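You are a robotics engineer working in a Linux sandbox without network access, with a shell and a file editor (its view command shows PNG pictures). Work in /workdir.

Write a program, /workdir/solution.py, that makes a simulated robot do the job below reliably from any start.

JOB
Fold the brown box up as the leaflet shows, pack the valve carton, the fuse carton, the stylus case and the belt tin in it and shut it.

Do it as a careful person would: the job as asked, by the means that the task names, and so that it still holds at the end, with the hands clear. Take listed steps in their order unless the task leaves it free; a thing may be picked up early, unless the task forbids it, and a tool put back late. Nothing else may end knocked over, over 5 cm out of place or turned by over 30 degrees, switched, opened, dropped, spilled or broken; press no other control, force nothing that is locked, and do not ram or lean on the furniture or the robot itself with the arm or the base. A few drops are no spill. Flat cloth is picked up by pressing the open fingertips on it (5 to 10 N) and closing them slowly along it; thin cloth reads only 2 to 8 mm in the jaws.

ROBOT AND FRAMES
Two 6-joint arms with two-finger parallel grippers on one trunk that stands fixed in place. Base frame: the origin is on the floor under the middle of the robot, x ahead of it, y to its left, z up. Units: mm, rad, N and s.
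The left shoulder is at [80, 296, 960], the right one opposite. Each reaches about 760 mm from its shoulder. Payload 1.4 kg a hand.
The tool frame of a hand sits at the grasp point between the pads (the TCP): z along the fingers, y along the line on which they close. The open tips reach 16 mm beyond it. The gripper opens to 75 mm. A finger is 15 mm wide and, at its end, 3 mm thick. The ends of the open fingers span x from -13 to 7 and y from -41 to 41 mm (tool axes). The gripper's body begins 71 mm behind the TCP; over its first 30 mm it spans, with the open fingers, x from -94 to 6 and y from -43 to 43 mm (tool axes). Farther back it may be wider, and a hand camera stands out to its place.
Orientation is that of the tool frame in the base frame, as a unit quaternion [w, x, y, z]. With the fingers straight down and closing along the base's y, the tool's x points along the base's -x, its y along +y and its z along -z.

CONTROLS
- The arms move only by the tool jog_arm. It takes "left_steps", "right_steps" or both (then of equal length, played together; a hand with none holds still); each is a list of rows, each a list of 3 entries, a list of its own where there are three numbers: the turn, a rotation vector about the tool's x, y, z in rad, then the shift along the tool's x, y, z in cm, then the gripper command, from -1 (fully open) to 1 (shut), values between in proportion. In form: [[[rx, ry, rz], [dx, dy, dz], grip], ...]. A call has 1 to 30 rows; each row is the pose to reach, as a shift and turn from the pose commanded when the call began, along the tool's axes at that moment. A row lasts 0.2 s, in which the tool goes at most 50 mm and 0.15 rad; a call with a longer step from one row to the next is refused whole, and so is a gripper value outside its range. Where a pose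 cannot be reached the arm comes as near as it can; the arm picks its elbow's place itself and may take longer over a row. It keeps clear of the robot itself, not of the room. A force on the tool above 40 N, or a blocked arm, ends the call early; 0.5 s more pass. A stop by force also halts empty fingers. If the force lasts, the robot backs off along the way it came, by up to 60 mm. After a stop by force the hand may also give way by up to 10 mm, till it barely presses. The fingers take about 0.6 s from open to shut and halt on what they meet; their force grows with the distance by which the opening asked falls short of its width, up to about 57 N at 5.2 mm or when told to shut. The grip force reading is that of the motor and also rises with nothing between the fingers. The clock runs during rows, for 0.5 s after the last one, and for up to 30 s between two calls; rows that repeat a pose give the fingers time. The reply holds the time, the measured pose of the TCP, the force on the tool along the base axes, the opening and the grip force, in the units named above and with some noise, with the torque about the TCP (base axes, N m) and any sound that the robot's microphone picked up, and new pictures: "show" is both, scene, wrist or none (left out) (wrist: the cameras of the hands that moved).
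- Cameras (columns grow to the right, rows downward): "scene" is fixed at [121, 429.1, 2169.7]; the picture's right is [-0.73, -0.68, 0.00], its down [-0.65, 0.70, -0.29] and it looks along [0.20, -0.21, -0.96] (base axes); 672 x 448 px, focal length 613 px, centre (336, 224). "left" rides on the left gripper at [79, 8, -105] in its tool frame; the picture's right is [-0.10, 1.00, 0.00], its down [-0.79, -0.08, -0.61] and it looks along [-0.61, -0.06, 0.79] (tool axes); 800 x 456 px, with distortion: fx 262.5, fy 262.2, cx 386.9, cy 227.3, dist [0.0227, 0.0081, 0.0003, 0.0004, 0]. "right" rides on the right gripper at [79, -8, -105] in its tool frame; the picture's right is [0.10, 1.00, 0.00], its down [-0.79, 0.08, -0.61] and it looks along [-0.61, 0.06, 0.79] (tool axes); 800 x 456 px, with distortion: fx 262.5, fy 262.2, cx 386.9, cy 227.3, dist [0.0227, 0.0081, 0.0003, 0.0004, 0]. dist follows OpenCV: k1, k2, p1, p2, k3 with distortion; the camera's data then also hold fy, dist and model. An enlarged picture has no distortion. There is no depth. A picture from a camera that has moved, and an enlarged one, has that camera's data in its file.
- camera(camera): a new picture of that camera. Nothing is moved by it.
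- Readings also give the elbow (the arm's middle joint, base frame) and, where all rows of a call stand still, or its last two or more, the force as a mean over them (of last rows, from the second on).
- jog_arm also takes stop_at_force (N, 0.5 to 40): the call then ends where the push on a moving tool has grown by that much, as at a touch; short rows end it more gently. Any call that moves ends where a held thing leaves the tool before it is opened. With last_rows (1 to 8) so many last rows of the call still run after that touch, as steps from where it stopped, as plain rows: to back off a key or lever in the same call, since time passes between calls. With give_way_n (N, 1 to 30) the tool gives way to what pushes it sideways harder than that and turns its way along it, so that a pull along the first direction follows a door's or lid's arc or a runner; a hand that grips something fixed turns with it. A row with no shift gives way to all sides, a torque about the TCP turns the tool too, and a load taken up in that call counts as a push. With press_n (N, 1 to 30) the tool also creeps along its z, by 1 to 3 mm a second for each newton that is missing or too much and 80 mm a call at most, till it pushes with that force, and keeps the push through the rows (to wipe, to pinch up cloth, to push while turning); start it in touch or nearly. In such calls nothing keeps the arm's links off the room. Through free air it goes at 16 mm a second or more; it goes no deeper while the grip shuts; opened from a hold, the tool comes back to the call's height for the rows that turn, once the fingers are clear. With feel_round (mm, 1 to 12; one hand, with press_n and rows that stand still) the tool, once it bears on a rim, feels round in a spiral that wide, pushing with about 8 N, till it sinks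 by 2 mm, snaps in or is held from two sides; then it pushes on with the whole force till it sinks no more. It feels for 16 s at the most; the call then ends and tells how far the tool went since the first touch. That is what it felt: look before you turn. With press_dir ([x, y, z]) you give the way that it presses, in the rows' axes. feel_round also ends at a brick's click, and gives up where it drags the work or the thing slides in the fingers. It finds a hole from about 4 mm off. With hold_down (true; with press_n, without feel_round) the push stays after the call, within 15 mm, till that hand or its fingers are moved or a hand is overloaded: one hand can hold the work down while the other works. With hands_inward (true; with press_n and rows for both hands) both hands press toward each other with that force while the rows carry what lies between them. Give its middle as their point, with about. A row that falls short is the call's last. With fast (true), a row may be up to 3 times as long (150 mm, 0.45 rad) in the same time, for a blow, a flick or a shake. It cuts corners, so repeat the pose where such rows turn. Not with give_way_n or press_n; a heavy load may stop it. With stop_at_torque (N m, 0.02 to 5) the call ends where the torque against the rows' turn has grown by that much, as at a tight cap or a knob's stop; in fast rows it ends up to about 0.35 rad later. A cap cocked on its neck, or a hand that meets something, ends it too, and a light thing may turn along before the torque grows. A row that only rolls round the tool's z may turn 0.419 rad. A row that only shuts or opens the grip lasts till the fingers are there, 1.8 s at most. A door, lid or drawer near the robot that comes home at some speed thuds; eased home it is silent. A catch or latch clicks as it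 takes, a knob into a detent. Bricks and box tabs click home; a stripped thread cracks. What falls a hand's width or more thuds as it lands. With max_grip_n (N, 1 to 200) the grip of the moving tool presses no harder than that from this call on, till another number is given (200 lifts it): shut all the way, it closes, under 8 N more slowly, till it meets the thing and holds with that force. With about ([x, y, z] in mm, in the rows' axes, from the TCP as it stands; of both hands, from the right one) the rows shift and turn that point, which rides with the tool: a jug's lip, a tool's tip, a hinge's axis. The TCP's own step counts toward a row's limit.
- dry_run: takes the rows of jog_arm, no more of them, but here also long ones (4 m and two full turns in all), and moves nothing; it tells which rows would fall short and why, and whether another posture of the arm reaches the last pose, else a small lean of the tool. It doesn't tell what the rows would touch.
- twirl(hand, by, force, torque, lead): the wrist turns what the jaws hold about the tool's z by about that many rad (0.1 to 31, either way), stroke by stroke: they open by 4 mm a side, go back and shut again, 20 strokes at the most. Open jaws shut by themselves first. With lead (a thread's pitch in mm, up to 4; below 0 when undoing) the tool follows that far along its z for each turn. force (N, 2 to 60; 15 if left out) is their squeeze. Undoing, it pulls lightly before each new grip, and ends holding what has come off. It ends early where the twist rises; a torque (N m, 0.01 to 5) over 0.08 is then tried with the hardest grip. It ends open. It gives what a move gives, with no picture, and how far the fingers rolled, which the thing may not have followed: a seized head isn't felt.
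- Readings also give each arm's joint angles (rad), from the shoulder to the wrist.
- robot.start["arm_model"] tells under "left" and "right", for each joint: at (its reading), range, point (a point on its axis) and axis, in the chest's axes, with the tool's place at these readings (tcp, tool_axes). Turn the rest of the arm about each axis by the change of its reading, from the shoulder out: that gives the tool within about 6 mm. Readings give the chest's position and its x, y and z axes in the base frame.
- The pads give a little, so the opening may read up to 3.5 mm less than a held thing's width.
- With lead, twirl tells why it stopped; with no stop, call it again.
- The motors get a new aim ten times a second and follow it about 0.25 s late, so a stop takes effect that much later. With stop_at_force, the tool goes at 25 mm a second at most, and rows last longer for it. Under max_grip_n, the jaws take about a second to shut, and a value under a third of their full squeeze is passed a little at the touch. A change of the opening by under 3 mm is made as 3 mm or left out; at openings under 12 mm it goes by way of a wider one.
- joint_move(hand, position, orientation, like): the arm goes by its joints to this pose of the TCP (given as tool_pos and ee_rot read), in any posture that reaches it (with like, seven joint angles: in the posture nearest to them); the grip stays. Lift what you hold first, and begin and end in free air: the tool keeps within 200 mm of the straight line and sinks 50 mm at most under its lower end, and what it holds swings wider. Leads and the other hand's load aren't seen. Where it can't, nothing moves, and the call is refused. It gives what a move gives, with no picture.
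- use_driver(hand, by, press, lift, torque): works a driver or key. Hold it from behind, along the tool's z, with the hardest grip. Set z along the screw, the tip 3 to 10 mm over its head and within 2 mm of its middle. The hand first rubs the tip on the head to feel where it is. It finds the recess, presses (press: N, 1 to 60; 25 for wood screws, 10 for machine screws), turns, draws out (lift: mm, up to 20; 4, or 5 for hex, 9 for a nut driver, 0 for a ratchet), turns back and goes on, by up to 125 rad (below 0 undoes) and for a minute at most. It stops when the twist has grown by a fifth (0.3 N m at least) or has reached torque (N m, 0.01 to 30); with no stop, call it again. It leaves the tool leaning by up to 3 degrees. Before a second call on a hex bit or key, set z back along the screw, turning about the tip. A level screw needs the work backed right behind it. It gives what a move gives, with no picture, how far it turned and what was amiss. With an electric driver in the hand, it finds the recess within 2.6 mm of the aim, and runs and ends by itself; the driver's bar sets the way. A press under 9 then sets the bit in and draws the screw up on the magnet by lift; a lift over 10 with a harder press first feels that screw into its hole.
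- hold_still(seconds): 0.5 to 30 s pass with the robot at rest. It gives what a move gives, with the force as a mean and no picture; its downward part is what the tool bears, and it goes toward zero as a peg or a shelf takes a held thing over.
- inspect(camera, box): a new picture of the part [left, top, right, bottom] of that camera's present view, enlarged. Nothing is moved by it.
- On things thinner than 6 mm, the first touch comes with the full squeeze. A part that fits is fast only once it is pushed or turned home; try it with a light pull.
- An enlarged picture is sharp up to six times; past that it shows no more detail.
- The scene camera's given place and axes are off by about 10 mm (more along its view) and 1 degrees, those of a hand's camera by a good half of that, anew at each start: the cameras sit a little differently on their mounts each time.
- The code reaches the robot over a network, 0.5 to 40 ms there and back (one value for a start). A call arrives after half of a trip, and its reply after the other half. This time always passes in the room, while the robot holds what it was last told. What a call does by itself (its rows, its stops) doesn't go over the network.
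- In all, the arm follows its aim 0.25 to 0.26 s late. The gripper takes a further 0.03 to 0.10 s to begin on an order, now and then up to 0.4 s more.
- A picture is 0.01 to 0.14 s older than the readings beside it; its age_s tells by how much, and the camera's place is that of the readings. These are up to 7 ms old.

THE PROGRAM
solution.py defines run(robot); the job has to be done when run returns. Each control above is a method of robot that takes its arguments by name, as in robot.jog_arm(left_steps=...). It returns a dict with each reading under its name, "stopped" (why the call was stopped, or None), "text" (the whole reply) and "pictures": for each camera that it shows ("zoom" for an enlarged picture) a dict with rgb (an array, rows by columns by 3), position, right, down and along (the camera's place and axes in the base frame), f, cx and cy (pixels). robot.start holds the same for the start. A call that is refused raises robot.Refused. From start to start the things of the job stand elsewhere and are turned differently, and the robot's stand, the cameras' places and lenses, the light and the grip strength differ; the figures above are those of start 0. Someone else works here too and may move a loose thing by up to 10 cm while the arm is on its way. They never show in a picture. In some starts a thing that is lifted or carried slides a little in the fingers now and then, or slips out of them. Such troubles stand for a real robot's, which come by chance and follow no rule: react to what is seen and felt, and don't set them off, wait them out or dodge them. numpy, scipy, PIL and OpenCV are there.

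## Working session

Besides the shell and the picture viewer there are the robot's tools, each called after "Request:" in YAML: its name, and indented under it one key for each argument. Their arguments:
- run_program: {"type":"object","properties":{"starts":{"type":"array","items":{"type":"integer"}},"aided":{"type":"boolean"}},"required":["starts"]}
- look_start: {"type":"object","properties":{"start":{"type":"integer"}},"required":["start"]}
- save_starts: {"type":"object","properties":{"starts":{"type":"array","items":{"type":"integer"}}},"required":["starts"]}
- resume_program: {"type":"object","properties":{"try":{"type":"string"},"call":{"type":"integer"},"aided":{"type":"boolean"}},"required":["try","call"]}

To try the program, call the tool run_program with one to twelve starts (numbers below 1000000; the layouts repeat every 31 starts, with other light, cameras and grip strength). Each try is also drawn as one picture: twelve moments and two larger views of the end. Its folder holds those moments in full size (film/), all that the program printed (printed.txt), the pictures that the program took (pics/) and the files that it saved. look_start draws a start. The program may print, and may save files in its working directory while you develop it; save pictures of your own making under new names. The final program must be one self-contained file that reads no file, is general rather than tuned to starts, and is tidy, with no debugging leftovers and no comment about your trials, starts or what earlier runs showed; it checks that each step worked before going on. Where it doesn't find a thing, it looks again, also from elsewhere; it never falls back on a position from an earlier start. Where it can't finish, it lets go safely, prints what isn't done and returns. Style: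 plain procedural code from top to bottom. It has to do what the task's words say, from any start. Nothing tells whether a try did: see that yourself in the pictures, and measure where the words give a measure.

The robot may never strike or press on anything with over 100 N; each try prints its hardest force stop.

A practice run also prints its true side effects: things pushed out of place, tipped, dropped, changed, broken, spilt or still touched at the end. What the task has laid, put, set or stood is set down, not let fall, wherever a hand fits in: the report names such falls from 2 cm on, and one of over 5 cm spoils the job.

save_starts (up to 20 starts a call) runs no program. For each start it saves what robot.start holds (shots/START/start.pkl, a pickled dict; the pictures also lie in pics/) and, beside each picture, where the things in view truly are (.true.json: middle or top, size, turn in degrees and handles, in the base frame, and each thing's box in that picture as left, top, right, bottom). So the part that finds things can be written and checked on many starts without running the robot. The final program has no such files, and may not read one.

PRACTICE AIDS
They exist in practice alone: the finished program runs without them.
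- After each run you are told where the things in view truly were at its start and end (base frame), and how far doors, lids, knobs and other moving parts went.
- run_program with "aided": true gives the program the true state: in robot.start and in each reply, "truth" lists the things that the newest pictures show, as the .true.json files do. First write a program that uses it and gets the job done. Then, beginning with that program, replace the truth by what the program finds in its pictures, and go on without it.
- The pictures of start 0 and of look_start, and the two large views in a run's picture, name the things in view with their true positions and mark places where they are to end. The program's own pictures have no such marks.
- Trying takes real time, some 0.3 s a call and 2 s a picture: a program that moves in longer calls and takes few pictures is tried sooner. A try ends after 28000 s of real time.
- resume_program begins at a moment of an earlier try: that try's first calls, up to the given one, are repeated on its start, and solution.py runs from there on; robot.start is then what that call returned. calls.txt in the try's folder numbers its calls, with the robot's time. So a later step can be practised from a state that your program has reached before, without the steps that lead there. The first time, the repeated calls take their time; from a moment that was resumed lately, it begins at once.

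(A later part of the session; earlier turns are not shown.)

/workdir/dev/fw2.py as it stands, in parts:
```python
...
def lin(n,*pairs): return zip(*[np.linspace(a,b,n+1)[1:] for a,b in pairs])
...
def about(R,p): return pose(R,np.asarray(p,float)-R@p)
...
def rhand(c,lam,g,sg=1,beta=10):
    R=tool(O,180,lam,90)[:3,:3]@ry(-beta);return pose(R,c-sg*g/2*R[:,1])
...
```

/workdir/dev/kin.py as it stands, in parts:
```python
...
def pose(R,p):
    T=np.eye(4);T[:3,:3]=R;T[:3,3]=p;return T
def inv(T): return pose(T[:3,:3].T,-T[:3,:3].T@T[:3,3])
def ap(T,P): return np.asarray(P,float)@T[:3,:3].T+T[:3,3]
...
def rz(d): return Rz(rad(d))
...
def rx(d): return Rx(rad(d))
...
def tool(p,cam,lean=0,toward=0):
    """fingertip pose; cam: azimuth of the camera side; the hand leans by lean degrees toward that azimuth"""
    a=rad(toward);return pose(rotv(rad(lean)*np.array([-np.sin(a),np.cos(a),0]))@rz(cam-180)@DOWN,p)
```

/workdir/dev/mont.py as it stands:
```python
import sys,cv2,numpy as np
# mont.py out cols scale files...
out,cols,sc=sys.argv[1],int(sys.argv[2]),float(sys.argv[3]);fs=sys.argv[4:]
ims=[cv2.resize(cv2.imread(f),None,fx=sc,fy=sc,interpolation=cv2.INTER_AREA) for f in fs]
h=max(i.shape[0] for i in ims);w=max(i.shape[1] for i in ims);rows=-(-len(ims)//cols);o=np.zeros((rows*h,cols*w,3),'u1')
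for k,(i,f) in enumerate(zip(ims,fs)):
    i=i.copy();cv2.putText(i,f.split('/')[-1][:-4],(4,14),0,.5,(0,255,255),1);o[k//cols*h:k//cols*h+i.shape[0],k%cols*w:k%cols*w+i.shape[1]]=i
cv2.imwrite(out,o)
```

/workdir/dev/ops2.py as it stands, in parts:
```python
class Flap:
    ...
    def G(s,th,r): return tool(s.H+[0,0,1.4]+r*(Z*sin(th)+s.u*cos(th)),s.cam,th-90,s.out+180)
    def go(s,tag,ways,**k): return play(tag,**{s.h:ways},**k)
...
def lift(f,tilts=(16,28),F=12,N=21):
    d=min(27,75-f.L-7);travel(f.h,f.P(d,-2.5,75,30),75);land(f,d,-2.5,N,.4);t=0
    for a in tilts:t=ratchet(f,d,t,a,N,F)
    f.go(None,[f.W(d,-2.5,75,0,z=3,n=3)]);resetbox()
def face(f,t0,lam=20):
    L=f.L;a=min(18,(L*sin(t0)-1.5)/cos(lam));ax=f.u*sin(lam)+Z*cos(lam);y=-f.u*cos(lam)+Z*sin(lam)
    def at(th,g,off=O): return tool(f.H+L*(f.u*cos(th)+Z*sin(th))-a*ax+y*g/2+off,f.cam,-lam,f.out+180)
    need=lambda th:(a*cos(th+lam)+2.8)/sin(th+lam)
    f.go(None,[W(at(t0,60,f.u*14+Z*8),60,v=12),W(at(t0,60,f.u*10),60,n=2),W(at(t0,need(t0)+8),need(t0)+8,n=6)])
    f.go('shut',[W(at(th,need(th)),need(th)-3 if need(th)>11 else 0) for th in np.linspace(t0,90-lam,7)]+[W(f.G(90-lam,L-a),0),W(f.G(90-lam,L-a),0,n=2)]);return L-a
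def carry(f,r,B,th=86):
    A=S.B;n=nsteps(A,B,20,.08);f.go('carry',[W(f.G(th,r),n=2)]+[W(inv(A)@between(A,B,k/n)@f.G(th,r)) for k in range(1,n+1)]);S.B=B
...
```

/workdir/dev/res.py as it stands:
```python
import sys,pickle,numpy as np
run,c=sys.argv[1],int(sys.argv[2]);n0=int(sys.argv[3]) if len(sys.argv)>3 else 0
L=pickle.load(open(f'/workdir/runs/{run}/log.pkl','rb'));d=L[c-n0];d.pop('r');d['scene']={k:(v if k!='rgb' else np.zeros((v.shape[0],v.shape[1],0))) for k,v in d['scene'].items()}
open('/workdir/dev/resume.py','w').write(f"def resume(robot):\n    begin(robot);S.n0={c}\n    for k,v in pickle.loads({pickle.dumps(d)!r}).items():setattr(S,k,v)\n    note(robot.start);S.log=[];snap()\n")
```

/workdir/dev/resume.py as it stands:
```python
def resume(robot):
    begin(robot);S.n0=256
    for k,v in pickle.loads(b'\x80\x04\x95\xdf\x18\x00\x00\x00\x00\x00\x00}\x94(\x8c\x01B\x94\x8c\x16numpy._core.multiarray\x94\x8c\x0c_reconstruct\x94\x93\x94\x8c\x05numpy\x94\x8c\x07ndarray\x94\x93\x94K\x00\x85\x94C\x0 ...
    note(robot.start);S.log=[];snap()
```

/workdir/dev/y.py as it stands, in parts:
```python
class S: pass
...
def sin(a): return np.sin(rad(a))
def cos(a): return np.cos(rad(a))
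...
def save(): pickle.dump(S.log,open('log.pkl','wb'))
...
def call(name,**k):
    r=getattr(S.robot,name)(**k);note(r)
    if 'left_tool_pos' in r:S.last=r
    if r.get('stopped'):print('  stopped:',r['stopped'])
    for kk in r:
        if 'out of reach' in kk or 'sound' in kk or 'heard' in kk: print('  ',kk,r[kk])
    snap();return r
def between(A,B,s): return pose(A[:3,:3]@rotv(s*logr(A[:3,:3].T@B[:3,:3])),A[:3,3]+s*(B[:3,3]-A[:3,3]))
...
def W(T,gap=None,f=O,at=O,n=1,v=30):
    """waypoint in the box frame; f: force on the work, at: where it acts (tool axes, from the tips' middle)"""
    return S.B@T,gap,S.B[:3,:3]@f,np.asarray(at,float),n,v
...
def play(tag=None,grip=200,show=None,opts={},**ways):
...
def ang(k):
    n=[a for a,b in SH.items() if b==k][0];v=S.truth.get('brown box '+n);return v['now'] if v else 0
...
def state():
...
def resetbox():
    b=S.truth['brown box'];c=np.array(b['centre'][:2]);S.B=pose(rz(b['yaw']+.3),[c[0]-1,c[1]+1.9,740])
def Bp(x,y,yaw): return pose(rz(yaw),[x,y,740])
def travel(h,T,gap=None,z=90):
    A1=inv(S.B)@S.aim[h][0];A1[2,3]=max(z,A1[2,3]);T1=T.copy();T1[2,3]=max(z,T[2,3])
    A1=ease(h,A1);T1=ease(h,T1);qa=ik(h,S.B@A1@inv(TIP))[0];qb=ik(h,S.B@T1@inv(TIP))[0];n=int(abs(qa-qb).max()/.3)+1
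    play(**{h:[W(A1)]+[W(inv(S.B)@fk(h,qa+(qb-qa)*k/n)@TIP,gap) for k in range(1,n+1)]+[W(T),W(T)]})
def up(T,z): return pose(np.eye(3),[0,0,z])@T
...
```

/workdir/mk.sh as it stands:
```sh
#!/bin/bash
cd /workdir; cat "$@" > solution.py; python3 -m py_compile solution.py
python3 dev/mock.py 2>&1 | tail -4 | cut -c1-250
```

View /workdir/pics/m.png

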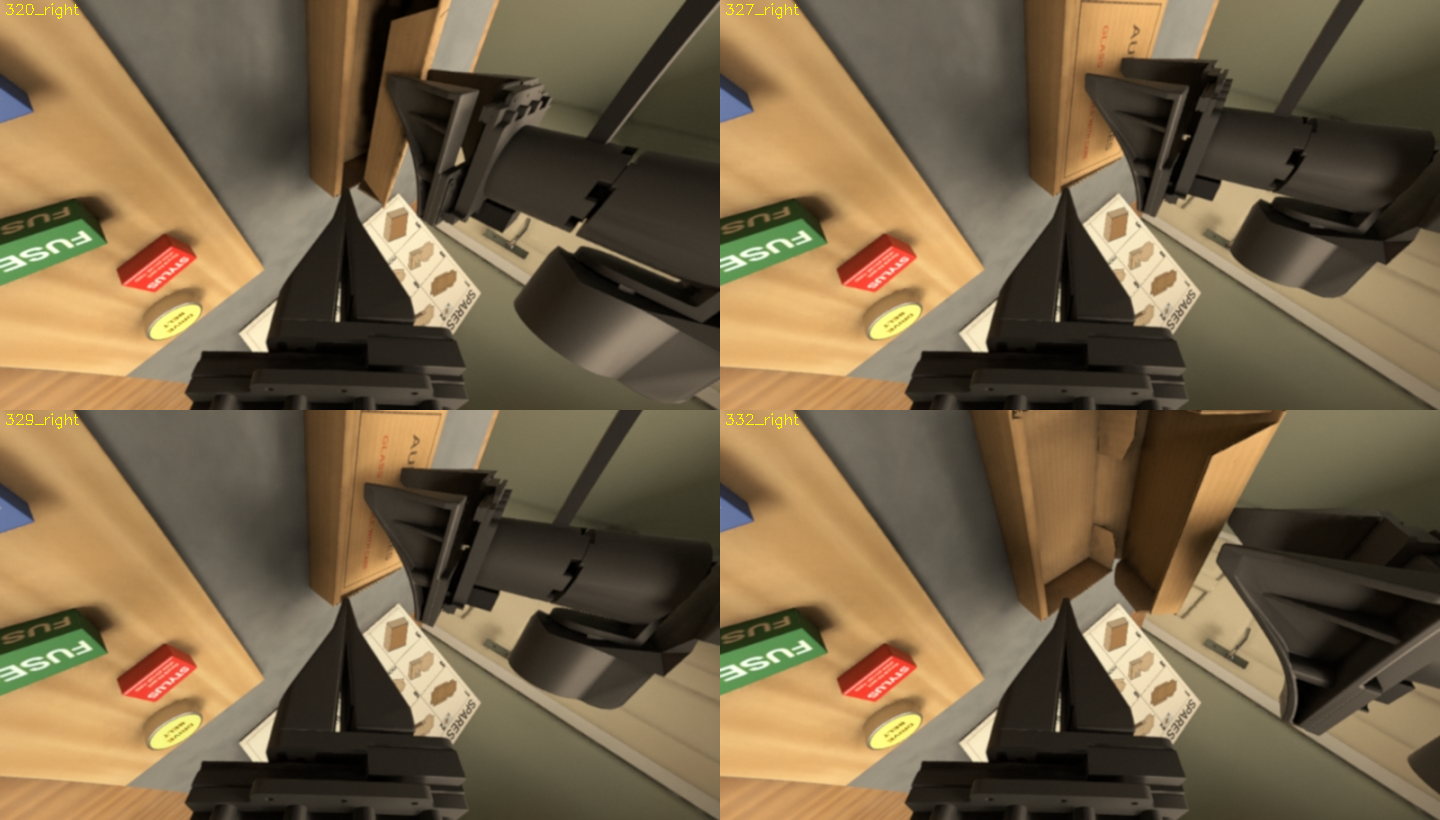

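```bash
cd /workdir
cat dev/reach.py | head -60; python3 - <<'EOF'
import json
for n in range(31):
    T={}
    for c in ('scene','left','right'):
        try:
            for t in json.load(open(f'/workdir/shots/{n}/pics/000_{c}.true.json'))['things']:T[t['name']]=t
        except Exception as e: pass
    if n==0: print(list(T)); print(T.get('order board'))
    f=lambda k:[(round(t['centre'][0]),round(t['centre'][1]),round(t['yaw'])) for kk,t in T.items() if k==kk or (k in kk and k!='brown box')]
    print(n,f('brown box'),f('board'),f('leaflet'),f('valve'),f('belt'))
EOF
```

```text
def margins(h,T):
    """distance (rad) of fingertip poses T[...,4,4] from the joints' ends, less where the hand nears the shelf"""
    s=SIDE[h];R=T[...,:3,:3];p=T[...,:3,3];W=p-R@(HAND+[0,0,16])-[60,300*s,960.4];az=np.arctan2(W[...,1],W[...,0]);c,n=np.cos(az),np.sin(az)
    zx,zy,zz=c*R[...,0,2]+n*R[...,1,2],c*R[...,1,2]-n*R[...,0,2],R[...,2,2];xx,xy,xz=c*R[...,0,0]+n*R[...,1,0],c*R[...,1,0]-n*R[...,0,0],R[...,2,0]
    pitch=np.arctan2(zx,zz)%(2*np.pi);tilt=-np.arcsin(np.clip(zy,-1,1));cp,sp=np.cos(pitch),np.sin(pitch)
    r=np.hypot(W[...,0],W[...,1])-20-LINK*sp;u=W[...,2]-LINK*cp;k=(r*r+u*u-UP**2-FORE**2)/(2*UP*FORE);e=np.arccos(np.clip(k,-1,1))
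    q1=np.arctan2(r,u)-np.arctan2(FORE*np.sin(e),UP+FORE*np.cos(e));roll=np.arctan2(np.cos(tilt)*xy+np.sin(tilt)*(sp*xx+cp*xz),cp*xx-sp*xz)
    q=np.stack([-s*az,q1,e+BEND,pitch-q1-e-BEND,np.pi/2-s*tilt,-s*roll],-1)
    P=np.array([(95,0,-120),(5,68,-90),(5,-68,-90),(-105,45,-100),(-105,-45,-100)])@np.swapaxes(R,-1,-2)+p[...,None,:]
    return np.minimum(np.minimum(np.minimum(q-LO,HI-q).min(-1),(1-k)*2-.06),np.maximum(P[...,0]-185,P[...,2]-900).min(-1)/200)
def grid(xs,ys,yaws):
    G=np.stack(np.meshgrid(xs,ys,yaws,indexing='ij'),-1).reshape(-1,3);B=np.zeros((len(G),4,4));a=rad(G[:,2])
    B[:,0,0]=B[:,1,1]=np.cos(a);B[:,1,0]=np.sin(a);B[:,0,1]=-np.sin(a);B[:,2,2]=B[:,3,3]=1;B[:,:2,3]=G[:,:2];B[:,2,3]=740;return G,B
def keyT(H,out,s,z,lean,cam,beta):
    return pose(tool(np.zeros(3),cam,lean,out+180)[:3,:3]@ry(-beta),np.r_[H,0]+s*azv(out)+[0,0,z])
def flapkeys(H,out,L,cam,beta,lam=20,top=140):
    return [keyT(H,out,*a,cam,beta) for a in ((15,0,-3),(5,15,28),(L,5,-lam),(L*.3,L*.7,-lam))],[keyT(H,out,*a,cam,beta) for a in ((8,35,-12),(-25,20,top-90),(15,70,-12))]
['brown box', 'valve carton', 'brown box inside', 'fuse carton', 'stylus case', 'belt tin', 'brown box left side', 'brown box left back ear', 'brown box left front ear', 'brown box back wall', 'brown box left lid wing', 'brown box front wall', 'brown box wall top', 'brown box inner wall', 'brown box lid', 'brown box right side']
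None
0 [(520, 294, 29)] [] [] [(431, -20, -90)] [(642, -62, -96)]
1 [(474, 260, -11)] [] [] [(323, -82, -84)] [(538, -101, -90)]
2 [(432, 160, 8)] [] [] [(302, -117, -84)] [(516, -137, -90)]
3 [(390, 222, -18)] [(365, -153, 1)] [] [(357, -269, 7)] [(374, -53, 1)]
4 [(544, 254, 30)] [(518, -128, -124)] [] [(428, -56, -118)] [(596, -192, -124)]
5 [(442, 9, -7)] [(433, -310, 95)] [] [(548, -310, 101)] [(332, -309, 95)]
6 [(475, 269, -13)] [] [] [(328, -46, -86)] [(542, -75, -92)]
7 [(497, 162, 1)] [(480, -97, 91)] [] [(595, -106, 97)] [(380, -89, 91)]
8 [(425, 156, -23)] [(436, -192, 104)] [] [(550, -174, 110)] [(336, -206, 104)]
9 [(482, 141, -2)] [] [] [(364, -198, -78)] [(580, -197, -84)]
10 [(431, 222, -14)] [(442, -123, -95)] [] [(328, -103, -89)] [(540, -142, -95)]
11 [(476, 35, -13)] [(477, -293, -114)] [] [(376, -237, -108)] [(565, -342, -114)]
12 [(450, 280, -3)] [] [] [(303, -31, -87)] [(517, -63, -93)]
13 [(435, 200, 39)] [(477, -174, -93)] [] [(363, -157, -87)] [(577, -189, -93)]
14 [(387, 265, -10)] [] [] [(322, -25, -101)] [(522, -106, -107)]
15 [(505, 92, 29)] [] [] [(640, -262, 95)] [(426, -237, 89)]
16 [(440, 136, 15)] [(484, -153, -92)] [] [(369, -139, -86)] [(584, -167, -92)]
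17 [(508, 149, 14)] [] [] [(352, -202, -82)] [(567, -215, -88)]
18 [(387, 125, -5)] [(543, -248, 85)] [] [(657, -267, 91)] [(444, -230, 85)]
19 [(379, 262, 21)] [] [] [(489, -73, 98)] [(274, -61, 92)]
20 [(463, 122, -25)] [] [] [(359, -190, -88)] [(572, -225, -94)]
21 [(483, 174, 13)] [] [] [(644, -190, 106)] [(429, -206, 99)]
22 [(507, 144, -23)] [] [] [(597, -176, 85)] [(390, -116, 79)]
23 [(438, 115, 24)] [] [] [(326, -165, -92)] [(536, -215, -98)]
24 [(513, 82, 11)] [(456, -261, -2)] [] [(443, -376, 5)] [(469, -161, -2)]
25 [(397, 125, 6)] [(378, -194, 104)] [] [(492, -175, 110)] [(279, -209, 104)]
26 [(357, 230, -8)] [(396, -72, -89)] [] [(281, -64, -83)] [(496, -81, -89)]
27 [(494, 203, -13)] [(526, -162, -109)] [] [(421, -115, -103)] [(617, -204, -109)]
28 [(432, 262, -38)] [] [] [(362, -67, -92)] [(573, -116, -98)]
29 [(519, 194, 20)] [(495, -153, -86)] [] [(379, -152, -80)] [(595, -155, -86)]
30 [(415, 112, -19)] [] [] [(325, -222, -81)] [(541, -233, -87)]
```

```bash
cd /workdir && python3 dev/res.py 035_start2 138 135 && cat > dev/e21.py <<'EOF'
def fold1(f,B1=None,B2=None,top=92,lam=20,**k):
    lift(f,**k);r=face(f,max(8,ang(f.key)),lam)
    if B1 is not None:carry(f,r,B1,75)
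    f.go('fold',[W(f.G(t,r)) for t in np.r_[np.arange(76,top,6.5),top,top]])
    f.go(None,[W(f.G(t,r)) for t in np.r_[np.arange(top,70,-6.5),70]])
    if B2 is not None:carry(f,r,B2,70)
    f.go(None,[W(f.G(66,r),30),W(f.G(66,r),30,n=2)])
    f.go('off',[W(f.G(66,r+35),v=12)]);resetbox()
def backwall(B2,top=84):
    T=rhand(np.array([0,-65.5,26]),0,0,beta=20);travel('left',up(T,42),40,z=90);play('grip',left=[W(T,v=12),W(T),W(T,0),W(T,n=3)])
    A=S.B;B=Bp(385,150,3);play('carry',left=[W(inv(A)@between(A,B,k/6)@T) for k in range(1,7)]);S.B=B
    def way(a,N):
        U=about(rx(-a),[0,69,1.4])@T;return W(U,0,-N*Z,ap(inv(U),[0,112,0]))
    play('tip',left=[way(a,min(12,a)) for a in np.r_[4:top+1:4,top]])
    play('down',left=[way(a,max(0,(a-40)/4)) for a in np.arange(top,-1,-6)])
    A=S.B;B=B2;play('carry',left=[W(inv(A)@between(A,B,k/14)@T) for k in range(1,15)]);S.B=B
    play('let',left=[W(T,n=2),W(T,30,n=3),W(up(T,45),v=15)],show='both');resetbox()
def run(robot):
    resume(robot);resetbox()
    try:
        travel('right',tool([120,-380,150],180));resetbox()
        fold1(Flap('LW',[-92.2,195],180,41,270),Bp(322,155,-22),N=20,tilts=(18,30))
        fold1(Flap('RW',[92.2,195],0,41,270),None,None,lam=14,tilts=(20,36),N=18)
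        fold1(Flap('FL',[-10,246],90,39.6,180),None,Bp(385,150,-19),lam=25,tilts=(18,30),N=20,top=112)
        backwall(Bp(350,120,-55))
    finally: save()
EOF
./mk.sh dev/kin.py dev/y.py dev/ops2.py dev/fw2.py dev/lid.py dev/resume.py dev/e21.py
```

```text
  File "/workdir/solution.py", line 76, in command
    if e<-.03:raise RuntimeError(f'ik short {h} {e:.2f} {T[:3,3]} {deg(q)}')
              ^^^^^^^^^^^^^^^^^^^^^^^^^^^^^^^^^^^^^^^^^^^^^^^^^^^^^^^^^^^^^^
RuntimeError: ik short left -0.12 [492.2 296.6 775.9] [-1.6 77.8 25.6 95.  97.9 67.7]
```

```bash
cd /workdir && python3 - <<'EOF'
s=open('dev/e21.py').read()
a=s.index('def fold1');b=s.index('def backwall')
s=s[:a]+'''def fold1(f,B1=None,B2=None,top=92,lam=20,**k):
    lift(f,**k);r=face(f,max(8,ang(f.key)),lam);e=90-lam
    if B1 is not None:carry(f,r,B1,e)
    f.go('fold',[W(f.G(t,r)) for t in np.r_[np.arange(e+4,top,6.5),top,top]])
    f.go(None,[W(f.G(t,r)) for t in np.r_[np.arange(top,e,-6.5),e]])
    if B2 is not None:carry(f,r,B2,e)
    f.go(None,[W(f.G(e,r),30),W(f.G(e,r),30,n=2)])
    f.go('off',[W(f.G(e,r+35),v=12)]);resetbox()
'''+s[b:]
open('dev/e21.py','w').write(s)
EOF
./mk.sh dev/kin.py dev/y.py dev/ops2.py dev/fw2.py dev/lid.py dev/resume.py dev/e21.py
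```

```text
  File "/workdir/solution.py", line 76, in command
    if e<-.03:raise RuntimeError(f'ik short {h} {e:.2f} {T[:3,3]} {deg(q)}')
              ^^^^^^^^^^^^^^^^^^^^^^^^^^^^^^^^^^^^^^^^^^^^^^^^^^^^^^^^^^^^^^
RuntimeError: ik short left -0.08 [465.3 413.9 805. ] [-20.1  72.1  31.6  92.6  70.8 -41.8]
```

```bash
cd /workdir && sed -i 's/;e=90-lam/;e=78/' dev/e21.py && ./mk.sh dev/kin.py dev/y.py dev/ops2.py dev/fw2.py dev/lid.py dev/resume.py dev/e21.py
```

```text
mock ok 59 calls 461 rows
```

Request:
resume_program:
  try: "035_start2"
  call: 138
  aided: true

```text
start 2: the program ran to its end; ended at 425 s after 59 calls; force stops 0; side effects: none; picture: runs/048_start2/film.png
truly, at the start (base frame, mm): brown box middle [432.0, 160.0, 741.0], turned 8.0 degrees; valve carton middle [302.0, -117.0, 762.0], turned -84.0 degrees; brown box inside top [432.0, 162.0, 743.0], turned 8.0 degrees; fuse carton middle [371.0, -142.0, 762.0], turned -99.0 degrees; stylus case middle [442.0, -107.0, 760.0], turned -78.0 degrees; belt tin middle [516.0, -137.0, 759.0], turned -90.0 degrees; brown box left side middle [313.0, 143.0, 741.0], turned to 0.0 degrees (shut 90.0, open 0.0); brown box left front ear middle [327.0, 49.0, 741.0], turned to -0.0 degrees (shut 90.0, open 0.0); brown box left back ear middle [300.0, 235.0, 741.0], turned to 0.0 degrees (shut 90.0, open 0.0); brown box front wall middle [446.0, 68.0, 741.0], turned to -0.0 degrees (shut 90.0, open 0.0); brown box wall top middle [449.0, 40.0, 741.0], turned to -0.0 degrees (shut 90.0, open 0.0); brown box back wall middle [419.0, 252.0, 741.0], turned to -0.0 degrees (shut 90.0, open 0.0); brown box inner wall middle [453.0, 14.0, 741.0], turned to -0.0 degrees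 (shut 90.0, open 0.0); brown box left lid wing middle [298.0, 327.0, 741.0], turned to 0.0 degrees (shut 90.0, open 0.0); putty tin middle [520.0, -375.0, 757.0], turned -100.0 degrees; brown box lid middle [407.0, 339.0, 741.0], turned to -0.0 degrees (shut 90.0, open 0.0)
truly, at the end (base frame, mm): brown box middle [356.0, 116.0, 741.0], turned -54.0 degrees; valve carton middle [302.0, -117.0, 762.0], turned -84.0 degrees; brown box inside top [358.0, 117.0, 743.0], turned -54.0 degrees; fuse carton middle [371.0, -142.0, 762.0], turned -99.0 degrees; stylus case middle [442.0, -107.0, 760.0], turned -78.0 degrees; belt tin middle [516.0, -137.0, 759.0], turned -90.0 degrees; brown box wall top middle [303.0, 77.0, 790.0], turned to 81.4 degrees (shut 90.0, open 0.0); brown box inner wall middle [306.0, 79.0, 767.0], turned to 97.7 degrees (shut 90.0, open 0.0); brown box front wall middle [300.0, 75.0, 766.0], turned to 89.5 degrees (shut 90.0, open 0.0); brown box left front ear middle [263.0, 132.0, 766.0], turned to 89.6 degrees (shut 90.0, open 0.0); brown box right front ear middle [343.0, 22.0, 766.0], turned to 89.6 degrees (shut 90.0, open 0.0); brown box left side middle [299.0, 194.0, 766.0], turned to 88.9 degrees (shut 90.0, open 0.0); brown box right side middle [413.0, 38.0, 766.0], turned to 88.9 degrees (shut 90.0, open 0.0); brown box left back ear middle [371.0, 213.0, 766.0], turned to 83.3 degrees (shut 90.0, open 0.0); brown box right back ear middle [453.0, 100.0, 766.0], turned to 83.4 degrees (shut 90.0, open 0.0); brown box back wall middle [429.0, 169.0, 754.0], turned to 32.2 degrees (shut 90.0, open 0.0)
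truly, parts that move: brown box left side turns from 90 (shut) to 0 (open) degrees: 0 at the start, 0 to 91.3 on the way, 88.9 at the end; brown box left front ear turns from 90 (shut) to 0 (open) degrees: -0 at the start, -0 to 89.6 on the way, 89.6 at the end; brown box left back ear turns from 90 (shut) to 0 (open) degrees: 0 at the start, 0 to 89.3 on the way, 83.3 at the end; brown box front wall turns from 90 (shut) to 0 (open) degrees: -0 at the start, -0 to 90.4 on the way, 89.5 at the end; brown box wall top turns from 90 (shut) to 0 (open) degrees: -0 at the start, -0 to 83.7 on the way, 81.4 at the end; brown box back wall turns from 90 (shut) to 0 (open) degrees: -0 at the start, -0.3 to 86.1 on the way, 32.2 at the end; brown box inner wall turns from 90 (shut) to 0 (open) degrees: -0 at the start, -0 to 99.8 on the way, 97.7 at the end; brown box left lid wing turns from 90 (shut) to 0 (open) degrees: 0 at the start, 0 to 1.2 on the way, 1.2 at the end
#144 close L d[-4.8 -2.3 -2.5] F[-3  1 18] g69.2/13  LS91 LB78 RB78 IW96 box394,164,742,y-19,t0
#145 tilt th34 L d[-4.5 -3.8 -2.3] F[-2  1 12] g62.5/5  RS89
#146 back L d[-8.9 -1.2 -2.3] F[ 0  0 20] g74.7/0 
#147 close L d[-6.5 -2.7 -2.5] F[-4  1 17] g64.8/12 
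#148 tilt th70 L d[-8.3 -4.6 -3.8] F[-7 -2 15] g48.1/0  box396,162,742,y-20,t0
#149 back L d[-14.3  -2.   -1.9] F[ 0  2 20] g74.7/0 
#152 shut L d[ 2.2 -0.3  1.6] F[1 1 0] g2.2/50  box399,161,748,y-21,t4
#153 carry L d[4.5 1.2 1.9] F[ 1  1 -1] g2.2/50  box332,154,748,y-22,t4
#154 fold L d[2.3 0.4 0.2] F[-2  0  0] g2.2/50 
#157 off L d[ 0.6 -0.1  0.6] F[ 2  2 -2] g30.0/0  WT84 box332,152,742,y-24,t0
#161 close L d[-3.1  1.  -5.5] F[ 4  1 16] g61.4/8  RF90
#162 tilt th37 L d[-4.6  1.6 -7.1] F[ 6  0 14] g43.7/0  RW13
#163 back L d[ 6.2  0.2 -4.4] F[ 2  0 16] g74.4/0 
#164 close L d[-2.7  1.2 -4.7] F[ 2  0 15] g53.3/11 
#165 tilt th83 L d[ 0.4  3.6 -7.3] F[ 6  0 12] g35.5/4  RW54 box326,152,742,y-22,t0
#166 back L d[ 4.4  1.3 -4.8] F[ 0  0 14] g74.4/0  RW29
#169 shut L d[-3.1  0.5  0.8] F[-4 -2  0] g3.3/9  RW72 box325,149,742,y-21,t0
#170 fold L d[0.1 1.1 2.6] F[2 1 2] g3.3/9  RW87
#173 off L d[-1.5 -0.1 -1.4] F[-8 -2 -2] g30.0/0  RW43 box324,149,742,y-19,t0
#177 close L d[-0.9 -0.3 -3.4] F[ 1  3 15] g67.3/10  box324,151,742,y-19,t0
#178 tilt th35 L d[ 0.5 -1.2 -2.2] F[ 2  4 17] g63.3/8  FL35
#179 back L d[-1.5  1.7 -3.5] F[-2 -1 19] g74.7/0  FL12
#180 close L d[-0.8  2.3 -3.6] F[ 0  4 16] g64.8/13  box325,153,742,y-19,t0
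#181 tilt th72 L d[ 1.4  1.2 -3.1] F[-1  3 16] g45.9/5  FL58 box322,145,742,y-19,t0
#182 back L d[-0.3  9.5 -2.8] F[ 0  2 16] g74.4/0  FL31 box321,142,742,y-19,t0
#185 shut L d[-0.4 -4.8  1.8] F[0 0 0] g2.6/12  FL62 box317,137,741,y-19,t0
#186 fold L d[ 1.2 -2.3  2.4] F[ 1 -1  1] g2.6/13  FL110 box316,141,742,y-19,t0
#188 carry L d[-0.5 -1.1  1.4] F[-6 -4  1] g2.6/13  FL77 box380,149,742,y-20,t0
#190 off L d[ 0.2 -1.3  0.1] F[ 0  0 -1] g29.6/0  FL56
#192 grip L d[-2.2 -0.5 -2.6] F[0 1 0] g8.9/50  FW90 box380,151,742,y-20,t0
#193 carry L d[ 0.4  0.3 -1.3] F[-3  1  0] g8.9/50  box389,150,743,y2,t0
#194 tip L d[-3.9 -1.4 -4.6] F[ 0 -1  8] g8.9/50  LS89 LB89 RB89 WT81 IW99 BW86 LID17 box387,207,810,y5,t86
#195 down L d[-3.6 -0.7  1. ] F[-4  6  1] g8.9/50  LB84 RB84 BW33 box388,151,746,y3,t2
#196 carry L d[ 1.4 -4.9  4.6] F[ 2 -3  2] g8.9/50  box356,115,748,y-55,t4
#197 let L d[ 1.  -0.9  1.1] F[ 0  0 -2] g29.6/0  LF90 IW98 box356,116,741,y-54,t0
```

```bash
cd /workdir && ls runs/048_start2/film runs/048_start2/pics; grep -n "" runs/035_start2/printed.txt | head -20 | cut -c1-160; python3 dev/mont.py pics/m.png 3 0.75 $(ls runs/048_start2/film/*.png | sed -n '2p;3p;4p;5p;11p;12p')
```

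```text
runs/048_start2/film:
00_287s.png
01_307s.png
02_323s.png
03_323s.png
04_340s.png
05_359s.png
06_379s.png
07_399s.png
08_422s.png
09_422s.png
10_425s.png
11_425s.png

runs/048_start2/pics:
179_right.json
179_right.png
245_left.json
245_left.png
245_scene.json
245_scene.png
1:   heard click, click
2:#137 press R d[-2.1 -3.9 -5.7] F[-1 -2 21] g0.0/39  LS91 RS89 LF90 LB78 RF90 RB78 FW90 WT83 IW96 box395,164,741,y-19,t0
3:#138 up R d[-1.   0.6 -0.3] F[ 1 -1 -1] g0.0/39 
4:#144 close L d[-4.2 -0.8 -2.5] F[-4  2 17] g69.9/14 
5:#145 tilt th34 L d[-3.1 -1.4 -3.3] F[ 1  3 14] g55.5/0 
6:#146 back L d[-9.8  1.  -2. ] F[ 0  2 19] g74.7/0 
7:#147 close L d[-6.5 -1.  -2.3] F[-4  2 18] g61.8/14 
8:#148 tilt th70 L d[-8.6 -3.  -4.1] F[-7 -3 15] g47.7/2 
9:#149 back L d[-15.   -0.2  -1.1] F[-1  5 20] g74.7/0  box397,161,742,y-20,t0
10:#152 shut L d[1.9 0.1 2.4] F[ 0 -1  0] g2.2/51  box401,163,748,y-20,t4
11:#153 carry L d[5.4 0.3 1.5] F[ 3  2 -1] g2.2/50  box334,154,748,y-22,t4
12:#154 fold L d[-0.4  0.5  1.2] F[-5 -2  2] g2.2/50  box336,155,746,y-24,t3
13:#156 fold L d[ 0.5 -0.3  0.8] F[-3 -1  0] g2.2/50 
14:#158 fold L d[-0.4 -0.5  0.8] F[-2  0  1] g2.2/50 
15:#161 off L d[-0.3  0.5  0.2] F[ 3  0 -2] g30.3/0  box327,156,742,y-22,t0
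16:#165 close L d[-3.8 -0.  -4.9] F[ 4  0 15] g62.2/11 
17:#166 tilt th37 L d[-2.7  1.5 -5.2] F[ 2  3 16] g54.4/0  RW25
18:#167 back L d[ 2.8 -0.  -4.8] F[-1 -2 16] g74.7/0  RW13
19:#168 close L d[-3.2  0.6 -4.4] F[ 1 -1 14] g55.9/13 
20:#169 tilt th83 L d[ 0.5  2.  -5.2] F[ 5 -3 14] g41.8/1  RW64 box324,155,742,y-21,t0
```

View /workdir/pics/m.png

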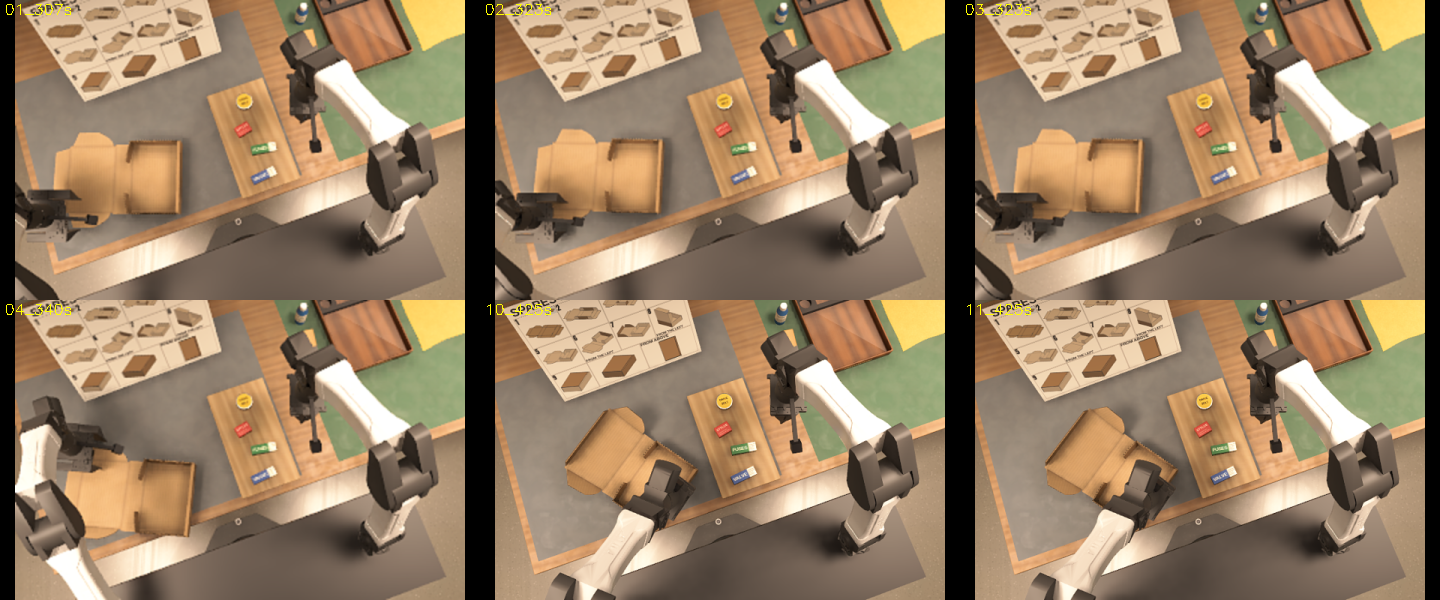

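```bash
cd /workdir && python3 dev/res.py 048_start2 197 138 && cat > dev/lid2.py <<'EOF'
EX=np.array([1.,0,0])
def el(D): return np.array([0,cos(D),sin(D)])
def nl(D): return np.array([0,-sin(D),cos(D)])
def lidp(x,bw,lid,s,d=-1.4): return np.array([x,69,1.4])+48*el(bw)+s*el(bw+lid)+d*nl(bw+lid)
def unit(v): return v/np.linalg.norm(v)
def jaws(a,j,upw,cam,g):
    """fingertip A at a, the other finger along j, wrist toward upw, camera side toward cam"""
    z=-unit(upw-j*(upw@j));x=np.cross(j,z);sg=np.sign(x@cam);return pose(np.c_[x*sg,j*sg,z],a+j*g/2),np.array([0,-sg*g/2,0])
def vee(x,bw,lid,F=O,rho=19,g=75,**k):
    D=bw+lid;ax=max(80,D-52);c=lidp(x,bw,lid,129)-24*el(max(D,80))-6*nl(ax)
    T,at=jaws(c,-cos(rho)*EX+sin(rho)*nl(D),el(ax),nl(ax),g);return T,g,F,at
def pusher(x,bw,lid,out=8,s=82,d=24):
    u=el(102)*cos(out)+EX*sin(out);T,_=jaws(lidp(x,bw,lid,s,d),nl(102),u,-EX,0);return T@pose(np.eye(3),[-6,0,0])
def peek():
    call('camera',camera='left');s=state();call('camera',camera='right');print('    ',s,state())
def V(x,bw,lid,F,side=0,**k):
    T,g,F,at=vee(x,bw,lid,F);return W(T,g,F+side*EX,at*(1-2*side/(side+3)),**k)
def raiselid(b0=32,l0=3,x=-60):
    T0=vee(x,b0,l0)[0];T0[1,3]+=18;travel('left',up(T0,60),75,z=170)
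    T=rhand(np.array([20,-65,51]),-45,0,beta=5);travel('right',up(T,25),0);play('hold',right=[W(up(T,10),0,n=2),W(T,n=4),W(T,f=-16*Z,n=6)],left=[W(T0,v=12)])
    play('raise',left=[V(x,a,b,F*nl(max(80,a+b-20))) for a,b,F in list(lin(10,(b0,88),(l0,20),(1,2)))]);peek()
    play('lid',left=[V(x,90,b,2.3*nl(90+b-15)) for b in (24,28,32,36,36)]);peek()
    P=pusher(140,90,37);A=T@pose(np.eye(3),[0,0,-25]);A2=A.copy();A2[0,3]=140
    play('hand over',left=[V(x,90,36,2.6*nl(152),n=3)],right=[W(T,n=4),W(A),W(A2),W(P),W(P)]);peek()
    play('squeeze',left=[V(xx,90,36,2.3*nl(150),F) for xx,F in list(lin(3,(x,x+14),(0,0)))+list(lin(6,(x+14,-20),(1,7)))+[(-20,7)]],
         right=[W(pusher(xx,90,37),0,-F*EX,[6,0,0]) for xx,F in list(lin(3,(140,117),(0,0)))+list(lin(6,(117,91),(1,7)))+[(91,7)]]);peek()
    play('down',left=[V(-20,90,b,2*nl(150),7) for b in (42,48,54,60,60)],right=[W(pusher(91,90,b),0,-7*EX+nl(150),[6,0,0]) for b in (42,48,54,60,60)]);peek()
    play('loose',left=[V(-20,90,60,3*nl(165),0,n=3),V(-32,90,60,3*nl(165),n=3)],right=[W(pusher(96,90,60),n=3),W(up(pusher(135,90,60),10),n=3)]);peek()
EOF
cat > dev/e22.py <<'EOF'
def run(robot):
    resume(robot);resetbox()
    try: raiselid()
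    finally: save()
EOF
./mk.sh dev/kin.py dev/y.py dev/ops2.py dev/fw2.py dev/lid2.py dev/resume.py dev/e22.py
```

```text
  File "/workdir/solution.py", line 76, in command
    if e<-.03:raise RuntimeError(f'ik short {h} {e:.2f} {T[:3,3]} {deg(q)}')
              ^^^^^^^^^^^^^^^^^^^^^^^^^^^^^^^^^^^^^^^^^^^^^^^^^^^^^^^^^^^^^^
RuntimeError: ik short left -0.34 [482.8 329.5 893.3] [ -5.9  69.6  13.8 107.7  94.8  42.3]
```

```bash
cd /workdir && python3 - <<'EOF'
s=open('dev/lid2.py').read()
s=s.replace("D=bw+lid;ax=max(80,D-52);c=lidp(x,bw,lid,129)-24*el(max(D,80))-6*nl(ax)","D=bw+lid;ax=max(90,D-45);c=lidp(x,bw,lid,129)-24*el(max(D,90))-6*nl(ax);rho*=np.clip((D-60)/60,0,1)")
s=s.replace("travel('left',up(T0,60),75,z=170)","travel('left',up(T0,0)@pose(np.eye(3),[0,0,0]),75,z=150)").replace("F*nl(max(80,a+b-20))","F*nl(max(90,a+b-20))")
open('dev/lid2.py','w').write(s)
EOF
./mk.sh dev/kin.py dev/y.py dev/ops2.py dev/fw2.py dev/lid2.py dev/resume.py dev/e22.py
```

```text
mock ok 9 calls 107 rows
```

Request:
resume_program:
  try: "048_start2"
  call: 197
  aided: true

```text
start 2: the program crashed; ended at 436 s after 3 calls; force stops 0; side effects: spares box roll is still touched; picture: runs/049_start2/film.png
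truly, at the start (base frame, mm): brown box middle [432.0, 160.0, 741.0], turned 8.0 degrees; valve carton middle [302.0, -117.0, 762.0], turned -84.0 degrees; brown box inside top [432.0, 162.0, 743.0], turned 8.0 degrees; fuse carton middle [371.0, -142.0, 762.0], turned -99.0 degrees; stylus case middle [442.0, -107.0, 760.0], turned -78.0 degrees; belt tin middle [516.0, -137.0, 759.0], turned -90.0 degrees; brown box left side middle [313.0, 143.0, 741.0], turned to 0.0 degrees (shut 90.0, open 0.0); brown box left front ear middle [327.0, 49.0, 741.0], turned to -0.0 degrees (shut 90.0, open 0.0); brown box left back ear middle [300.0, 235.0, 741.0], turned to 0.0 degrees (shut 90.0, open 0.0); brown box front wall middle [446.0, 68.0, 741.0], turned to -0.0 degrees (shut 90.0, open 0.0); brown box wall top middle [449.0, 40.0, 741.0], turned to -0.0 degrees (shut 90.0, open 0.0); brown box back wall middle [419.0, 252.0, 741.0], turned to -0.0 degrees (shut 90.0, open 0.0); brown box inner wall middle [453.0, 14.0, 741.0], turned to -0.0 degrees (shut 90.0, open 0.0); brown box left lid wing middle [298.0, 327.0, 741.0], turned to 0.0 degrees (shut 90.0, open 0.0); putty tin middle [520.0, -375.0, 757.0], turned -100.0 degrees; brown box lid middle [407.0, 339.0, 741.0], turned to -0.0 degrees (shut 90.0, open 0.0)
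truly, at the end (base frame, mm): brown box middle [358.0, 117.0, 741.0], turned -54.0 degrees; valve carton middle [302.0, -117.0, 762.0], turned -84.0 degrees; brown box inside top [359.0, 118.0, 743.0], turned -54.0 degrees; fuse carton middle [371.0, -142.0, 762.0], turned -99.0 degrees; stylus case middle [442.0, -107.0, 760.0], turned -78.0 degrees; belt tin middle [516.0, -137.0, 759.0], turned -90.0 degrees; brown box wall top middle [304.0, 78.0, 790.0], turned to 81.4 degrees (shut 90.0, open 0.0); brown box front wall middle [302.0, 76.0, 766.0], turned to 89.5 degrees (shut 90.0, open 0.0); brown box inner wall middle [307.0, 80.0, 767.0], turned to 97.7 degrees (shut 90.0, open 0.0); brown box left lid wing middle [415.0, 290.0, 822.0], turned to 42.5 degrees (shut 90.0, open 0.0); brown box left front ear middle [264.0, 132.0, 766.0], turned to 89.6 degrees (shut 90.0, open 0.0); brown box lid flap middle [516.0, 234.0, 877.0], turned to 54.3 degrees (shut 90.0, open 0.0); brown box right side middle [415.0, 39.0, 766.0], turned to 88.9 degrees (shut 90.0, open 0.0); brown box lid middle [483.0, 209.0, 812.0], turned to 15.1 degrees (shut 90.0, open 0.0); brown box left side middle [300.0, 195.0, 766.0], turned to 88.9 degrees (shut 90.0, open 0.0); brown box right back ear middle [455.0, 102.0, 766.0], turned to 83.0 degrees (shut 90.0, open 0.0)
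truly, parts that move: brown box left side turns from 90 (shut) to 0 (open) degrees: 0 at the start, 0 to 91.3 on the way, 88.9 at the end; brown box left front ear turns from 90 (shut) to 0 (open) degrees: -0 at the start, -0 to 89.6 on the way, 89.6 at the end; brown box left back ear turns from 90 (shut) to 0 (open) degrees: 0 at the start, 0 to 89.3 on the way, 83 at the end; brown box front wall turns from 90 (shut) to 0 (open) degrees: -0 at the start, -0 to 90.4 on the way, 89.5 at the end; brown box wall top turns from 90 (shut) to 0 (open) degrees: -0 at the start, -0 to 83.7 on the way, 81.4 at the end; brown box back wall turns from 90 (shut) to 0 (open) degrees: -0 at the start, -0.3 to 86.1 on the way, 30.5 at the end; brown box inner wall turns from 90 (shut) to 0 (open) degrees: -0 at the start, -0 to 99.8 on the way, 97.7 at the end; brown box left lid wing turns from 90 (shut) to 0 (open) degrees: 0 at the start, 0 to 86.7 on the way, 42.5 at the end
   right hand out of reach, approached as far as the arm can row 7 (row 7: the arm would meet the robot's body; short by 16.0 mm and 0.052 rad)
Traceback (most recent call last):
  File "solution.py", line 283, in run
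    try: raiselid()
         ~~~~~~~~^^
  File "solution.py", line 268, in raiselid
    T=rhand(np.array([20,-65,51]),-45,0,beta=5);travel('right',up(T,25),0);play('hold',right=[W(up(T,10),0,n=2),W(T,n=4),W(T,f=-16*Z,n=6)],left=[W(T0,v=12)])
                                                                           ~~~~^^^^^^^^^^^^^^^^^^^^^^^^^^^^^^^^^^^^^^^^^^^^^^^^^^^^^^^^^^^^^^^^^^^^^^^^^^^^^^
  File "solution.py", line 98, in play
    if any('out of reach' in kk for kk in r):raise RuntimeError('short')
                                             ^^^^^^^^^^^^^^^^^^^^^^^^^^^
RuntimeError: short
```

```bash
cd /workdir && sed -i 's/def raiselid(b0=32,l0=3/def raiselid(b0=31,l0=15/; s/T=rhand(np.array(\[20,-65,51\]),-45,0,beta=5)/T=rhand(np.array([40,-65,51]),-22,0,beta=5)/; s/A=T@pose(np.eye(3),\[0,0,-25\])/A=T@pose(np.eye(3),[0,0,-15])/' dev/lid2.py && ./mk.sh dev/kin.py dev/y.py dev/ops2.py dev/fw2.py dev/lid2.py dev/resume.py dev/e22.py
```

```text
mock ok 9 calls 101 rows
```

Request:
resume_program:
  try: "048_start2"
  call: 197
  aided: true

```text
start 2: the program ran to its end; ended at 450 s after 21 calls; force stops 0; side effects: spares box lid is still touched; picture: runs/050_start2/film.png
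truly, at the start (base frame, mm): brown box middle [432.0, 160.0, 741.0], turned 8.0 degrees; valve carton middle [302.0, -117.0, 762.0], turned -84.0 degrees; brown box inside top [432.0, 162.0, 743.0], turned 8.0 degrees; fuse carton middle [371.0, -142.0, 762.0], turned -99.0 degrees; stylus case middle [442.0, -107.0, 760.0], turned -78.0 degrees; belt tin middle [516.0, -137.0, 759.0], turned -90.0 degrees; brown box left side middle [313.0, 143.0, 741.0], turned to 0.0 degrees (shut 90.0, open 0.0); brown box left front ear middle [327.0, 49.0, 741.0], turned to -0.0 degrees (shut 90.0, open 0.0); brown box left back ear middle [300.0, 235.0, 741.0], turned to 0.0 degrees (shut 90.0, open 0.0); brown box front wall middle [446.0, 68.0, 741.0], turned to -0.0 degrees (shut 90.0, open 0.0); brown box wall top middle [449.0, 40.0, 741.0], turned to -0.0 degrees (shut 90.0, open 0.0); brown box back wall middle [419.0, 252.0, 741.0], turned to -0.0 degrees (shut 90.0, open 0.0); brown box inner wall middle [453.0, 14.0, 741.0], turned to -0.0 degrees (shut 90.0, open 0.0); brown box left lid wing middle [298.0, 327.0, 741.0], turned to 0.0 degrees (shut 90.0, open 0.0); putty tin middle [520.0, -375.0, 757.0], turned -100.0 degrees; brown box lid middle [407.0, 339.0, 741.0], turned to -0.0 degrees (shut 90.0, open 0.0)
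truly, at the end (base frame, mm): brown box middle [307.0, 30.0, 741.0], turned 1.0 degrees; valve carton middle [302.0, -117.0, 762.0], turned -84.0 degrees; brown box inside top [307.0, 31.0, 743.0], turned 1.0 degrees; fuse carton middle [371.0, -142.0, 762.0], turned -99.0 degrees; stylus case middle [442.0, -107.0, 760.0], turned -78.0 degrees; belt tin middle [516.0, -137.0, 759.0], turned -90.0 degrees; brown box lid middle [306.0, 118.0, 849.0], turned to 27.4 degrees (shut 90.0, open 0.0); brown box right side middle [404.0, 31.0, 766.0], turned to 88.8 degrees (shut 90.0, open 0.0); brown box right front ear middle [376.0, -35.0, 766.0], turned to 89.6 degrees (shut 90.0, open 0.0); brown box back wall middle [306.0, 109.0, 763.0], turned to 64.0 degrees (shut 90.0, open 0.0); brown box left lid wing middle [201.0, 104.0, 851.0], turned to 42.5 degrees (shut 90.0, open 0.0); brown box left back ear middle [236.0, 96.0, 766.0], turned to 87.4 degrees (shut 90.0, open 0.0); brown box lid flap middle [306.0, 101.0, 924.0], turned to 51.9 degrees (shut 90.0, open 0.0); brown box right lid wing middle [411.0, 107.0, 851.0], turned to 43.2 degrees (shut 90.0, open 0.0); brown box wall top middle [308.0, -36.0, 790.0], turned to 81.4 degrees (shut 90.0, open 0.0); brown box right back ear middle [376.0, 98.0, 766.0], turned to 87.4 degrees (shut 90.0, open 0.0)
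truly, parts that move: brown box left side turns from 90 (shut) to 0 (open) degrees: 0 at the start, 0 to 88.9 on the way, 88.8 at the end; brown box left front ear turns from 90 (shut) to 0 (open) degrees: -0 at the start, -0 to 89.6 on the way, 89.6 at the end; brown box left back ear turns from 90 (shut) to 0 (open) degrees: 0 at the start, 0 to 88.3 on the way, 87.4 at the end; brown box front wall turns from 90 (shut) to 0 (open) degrees: -0 at the start, -0 to 89.5 on the way, 89.5 at the end; brown box wall top turns from 90 (shut) to 0 (open) degrees: -0 at the start, -0 to 81.4 on the way, 81.4 at the end; brown box back wall turns from 90 (shut) to 0 (open) degrees: -0 at the start, -0 to 74.7 on the way, 64 at the end; brown box inner wall turns from 90 (shut) to 0 (open) degrees: -0 at the start, -0 to 97.7 on the way, 97.7 at the end; brown box left lid wing turns from 90 (shut) to 0 (open) degrees: 0 at the start, 0 to 42.5 on the way, 42.5 at the end
#200 hold R d[ 17.4 -60.3 -53. ] F[1 0 4] g0.0/38 L d[-0.8  0.4 -2.3] F[0 0 1] g75.1/0  RS89 LF90 LB83 FW90 WT81 IW98 LID15 LW42 FL52 box366,119,741,y-50,t0
#201 raise L d[-0.4 -5.9  0.1] F[2 3 2] g75.1/0  LS89 LB87 LID28 box322,75,741,y-37,t0
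      
#204 lid L d[-5.  -8.3 -2.9] F[0 1 0] g75.1/0  BW68 box316,78,741,y-30,t0
      
#207 hand over L d[-6.6 -7.4 -4.4] F[1 0 1] g75.1/0 R d[-0.1  0.3  0.7] F[ 0 -1  1] g0.0/38  RB86 BW51 LID22 RW43 box312,34,741,y-3,t0
      
#210 squeeze L d[26.   1.4 10.2] F[-2  0  0] g75.1/0 R d[-38.2  -7.    7.1] F[1 8 0] g0.0/38  RF90 BW66 LID26 box326,48,747,y-12,t4
      
#213 down L d[33.6 -0.1 19.4] F[1 2 1] g75.1/0 R d[-36.9 -11.9   2.2] F[0 0 1] g0.0/39  RB88 BW75 LID32 box316,38,741,y-5,t0
      
#216 loose L d[-10.5  -6.2  -8. ] F[-1 -1 -3] g75.1/0 R d[-0.2 -0.5 -1.9] F[-1 -1 -1] g0.0/39  BW64 LID27 box307,30,742,y1,t0
```

```bash
cd /workdir && python3 - <<'EOF'
s=open('dev/y.py').read()
s=s.replace("S.B=pose(rz(b['yaw']+.3),[c[0]-1,c[1]+1.9,740])","S.B=pose(rz(b['yaw']),[c[0],c[1],740])@pose(np.eye(3),[0,1.9,0])")
open('dev/y.py','w').write(s)
s=open('dev/lid2.py').read()
s=s.replace("[40,-65,51]),-22","[40,-61.5,51]),-30")
s=s.replace("W(T,f=-16*Z,n=6)],left=[W(T0,v=12)])","W(T,f=-4*Z,n=3)],left=[W(T0,v=12)]);play('hold',right=[W(T,f=-14*Z,n=5)],show='wrist')")
open('dev/lid2.py','w').write(s)
EOF
./mk.sh dev/kin.py dev/y.py dev/ops2.py dev/fw2.py dev/lid2.py dev/resume.py dev/e22.py
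```

```text
mock ok 10 calls 104 rows
```

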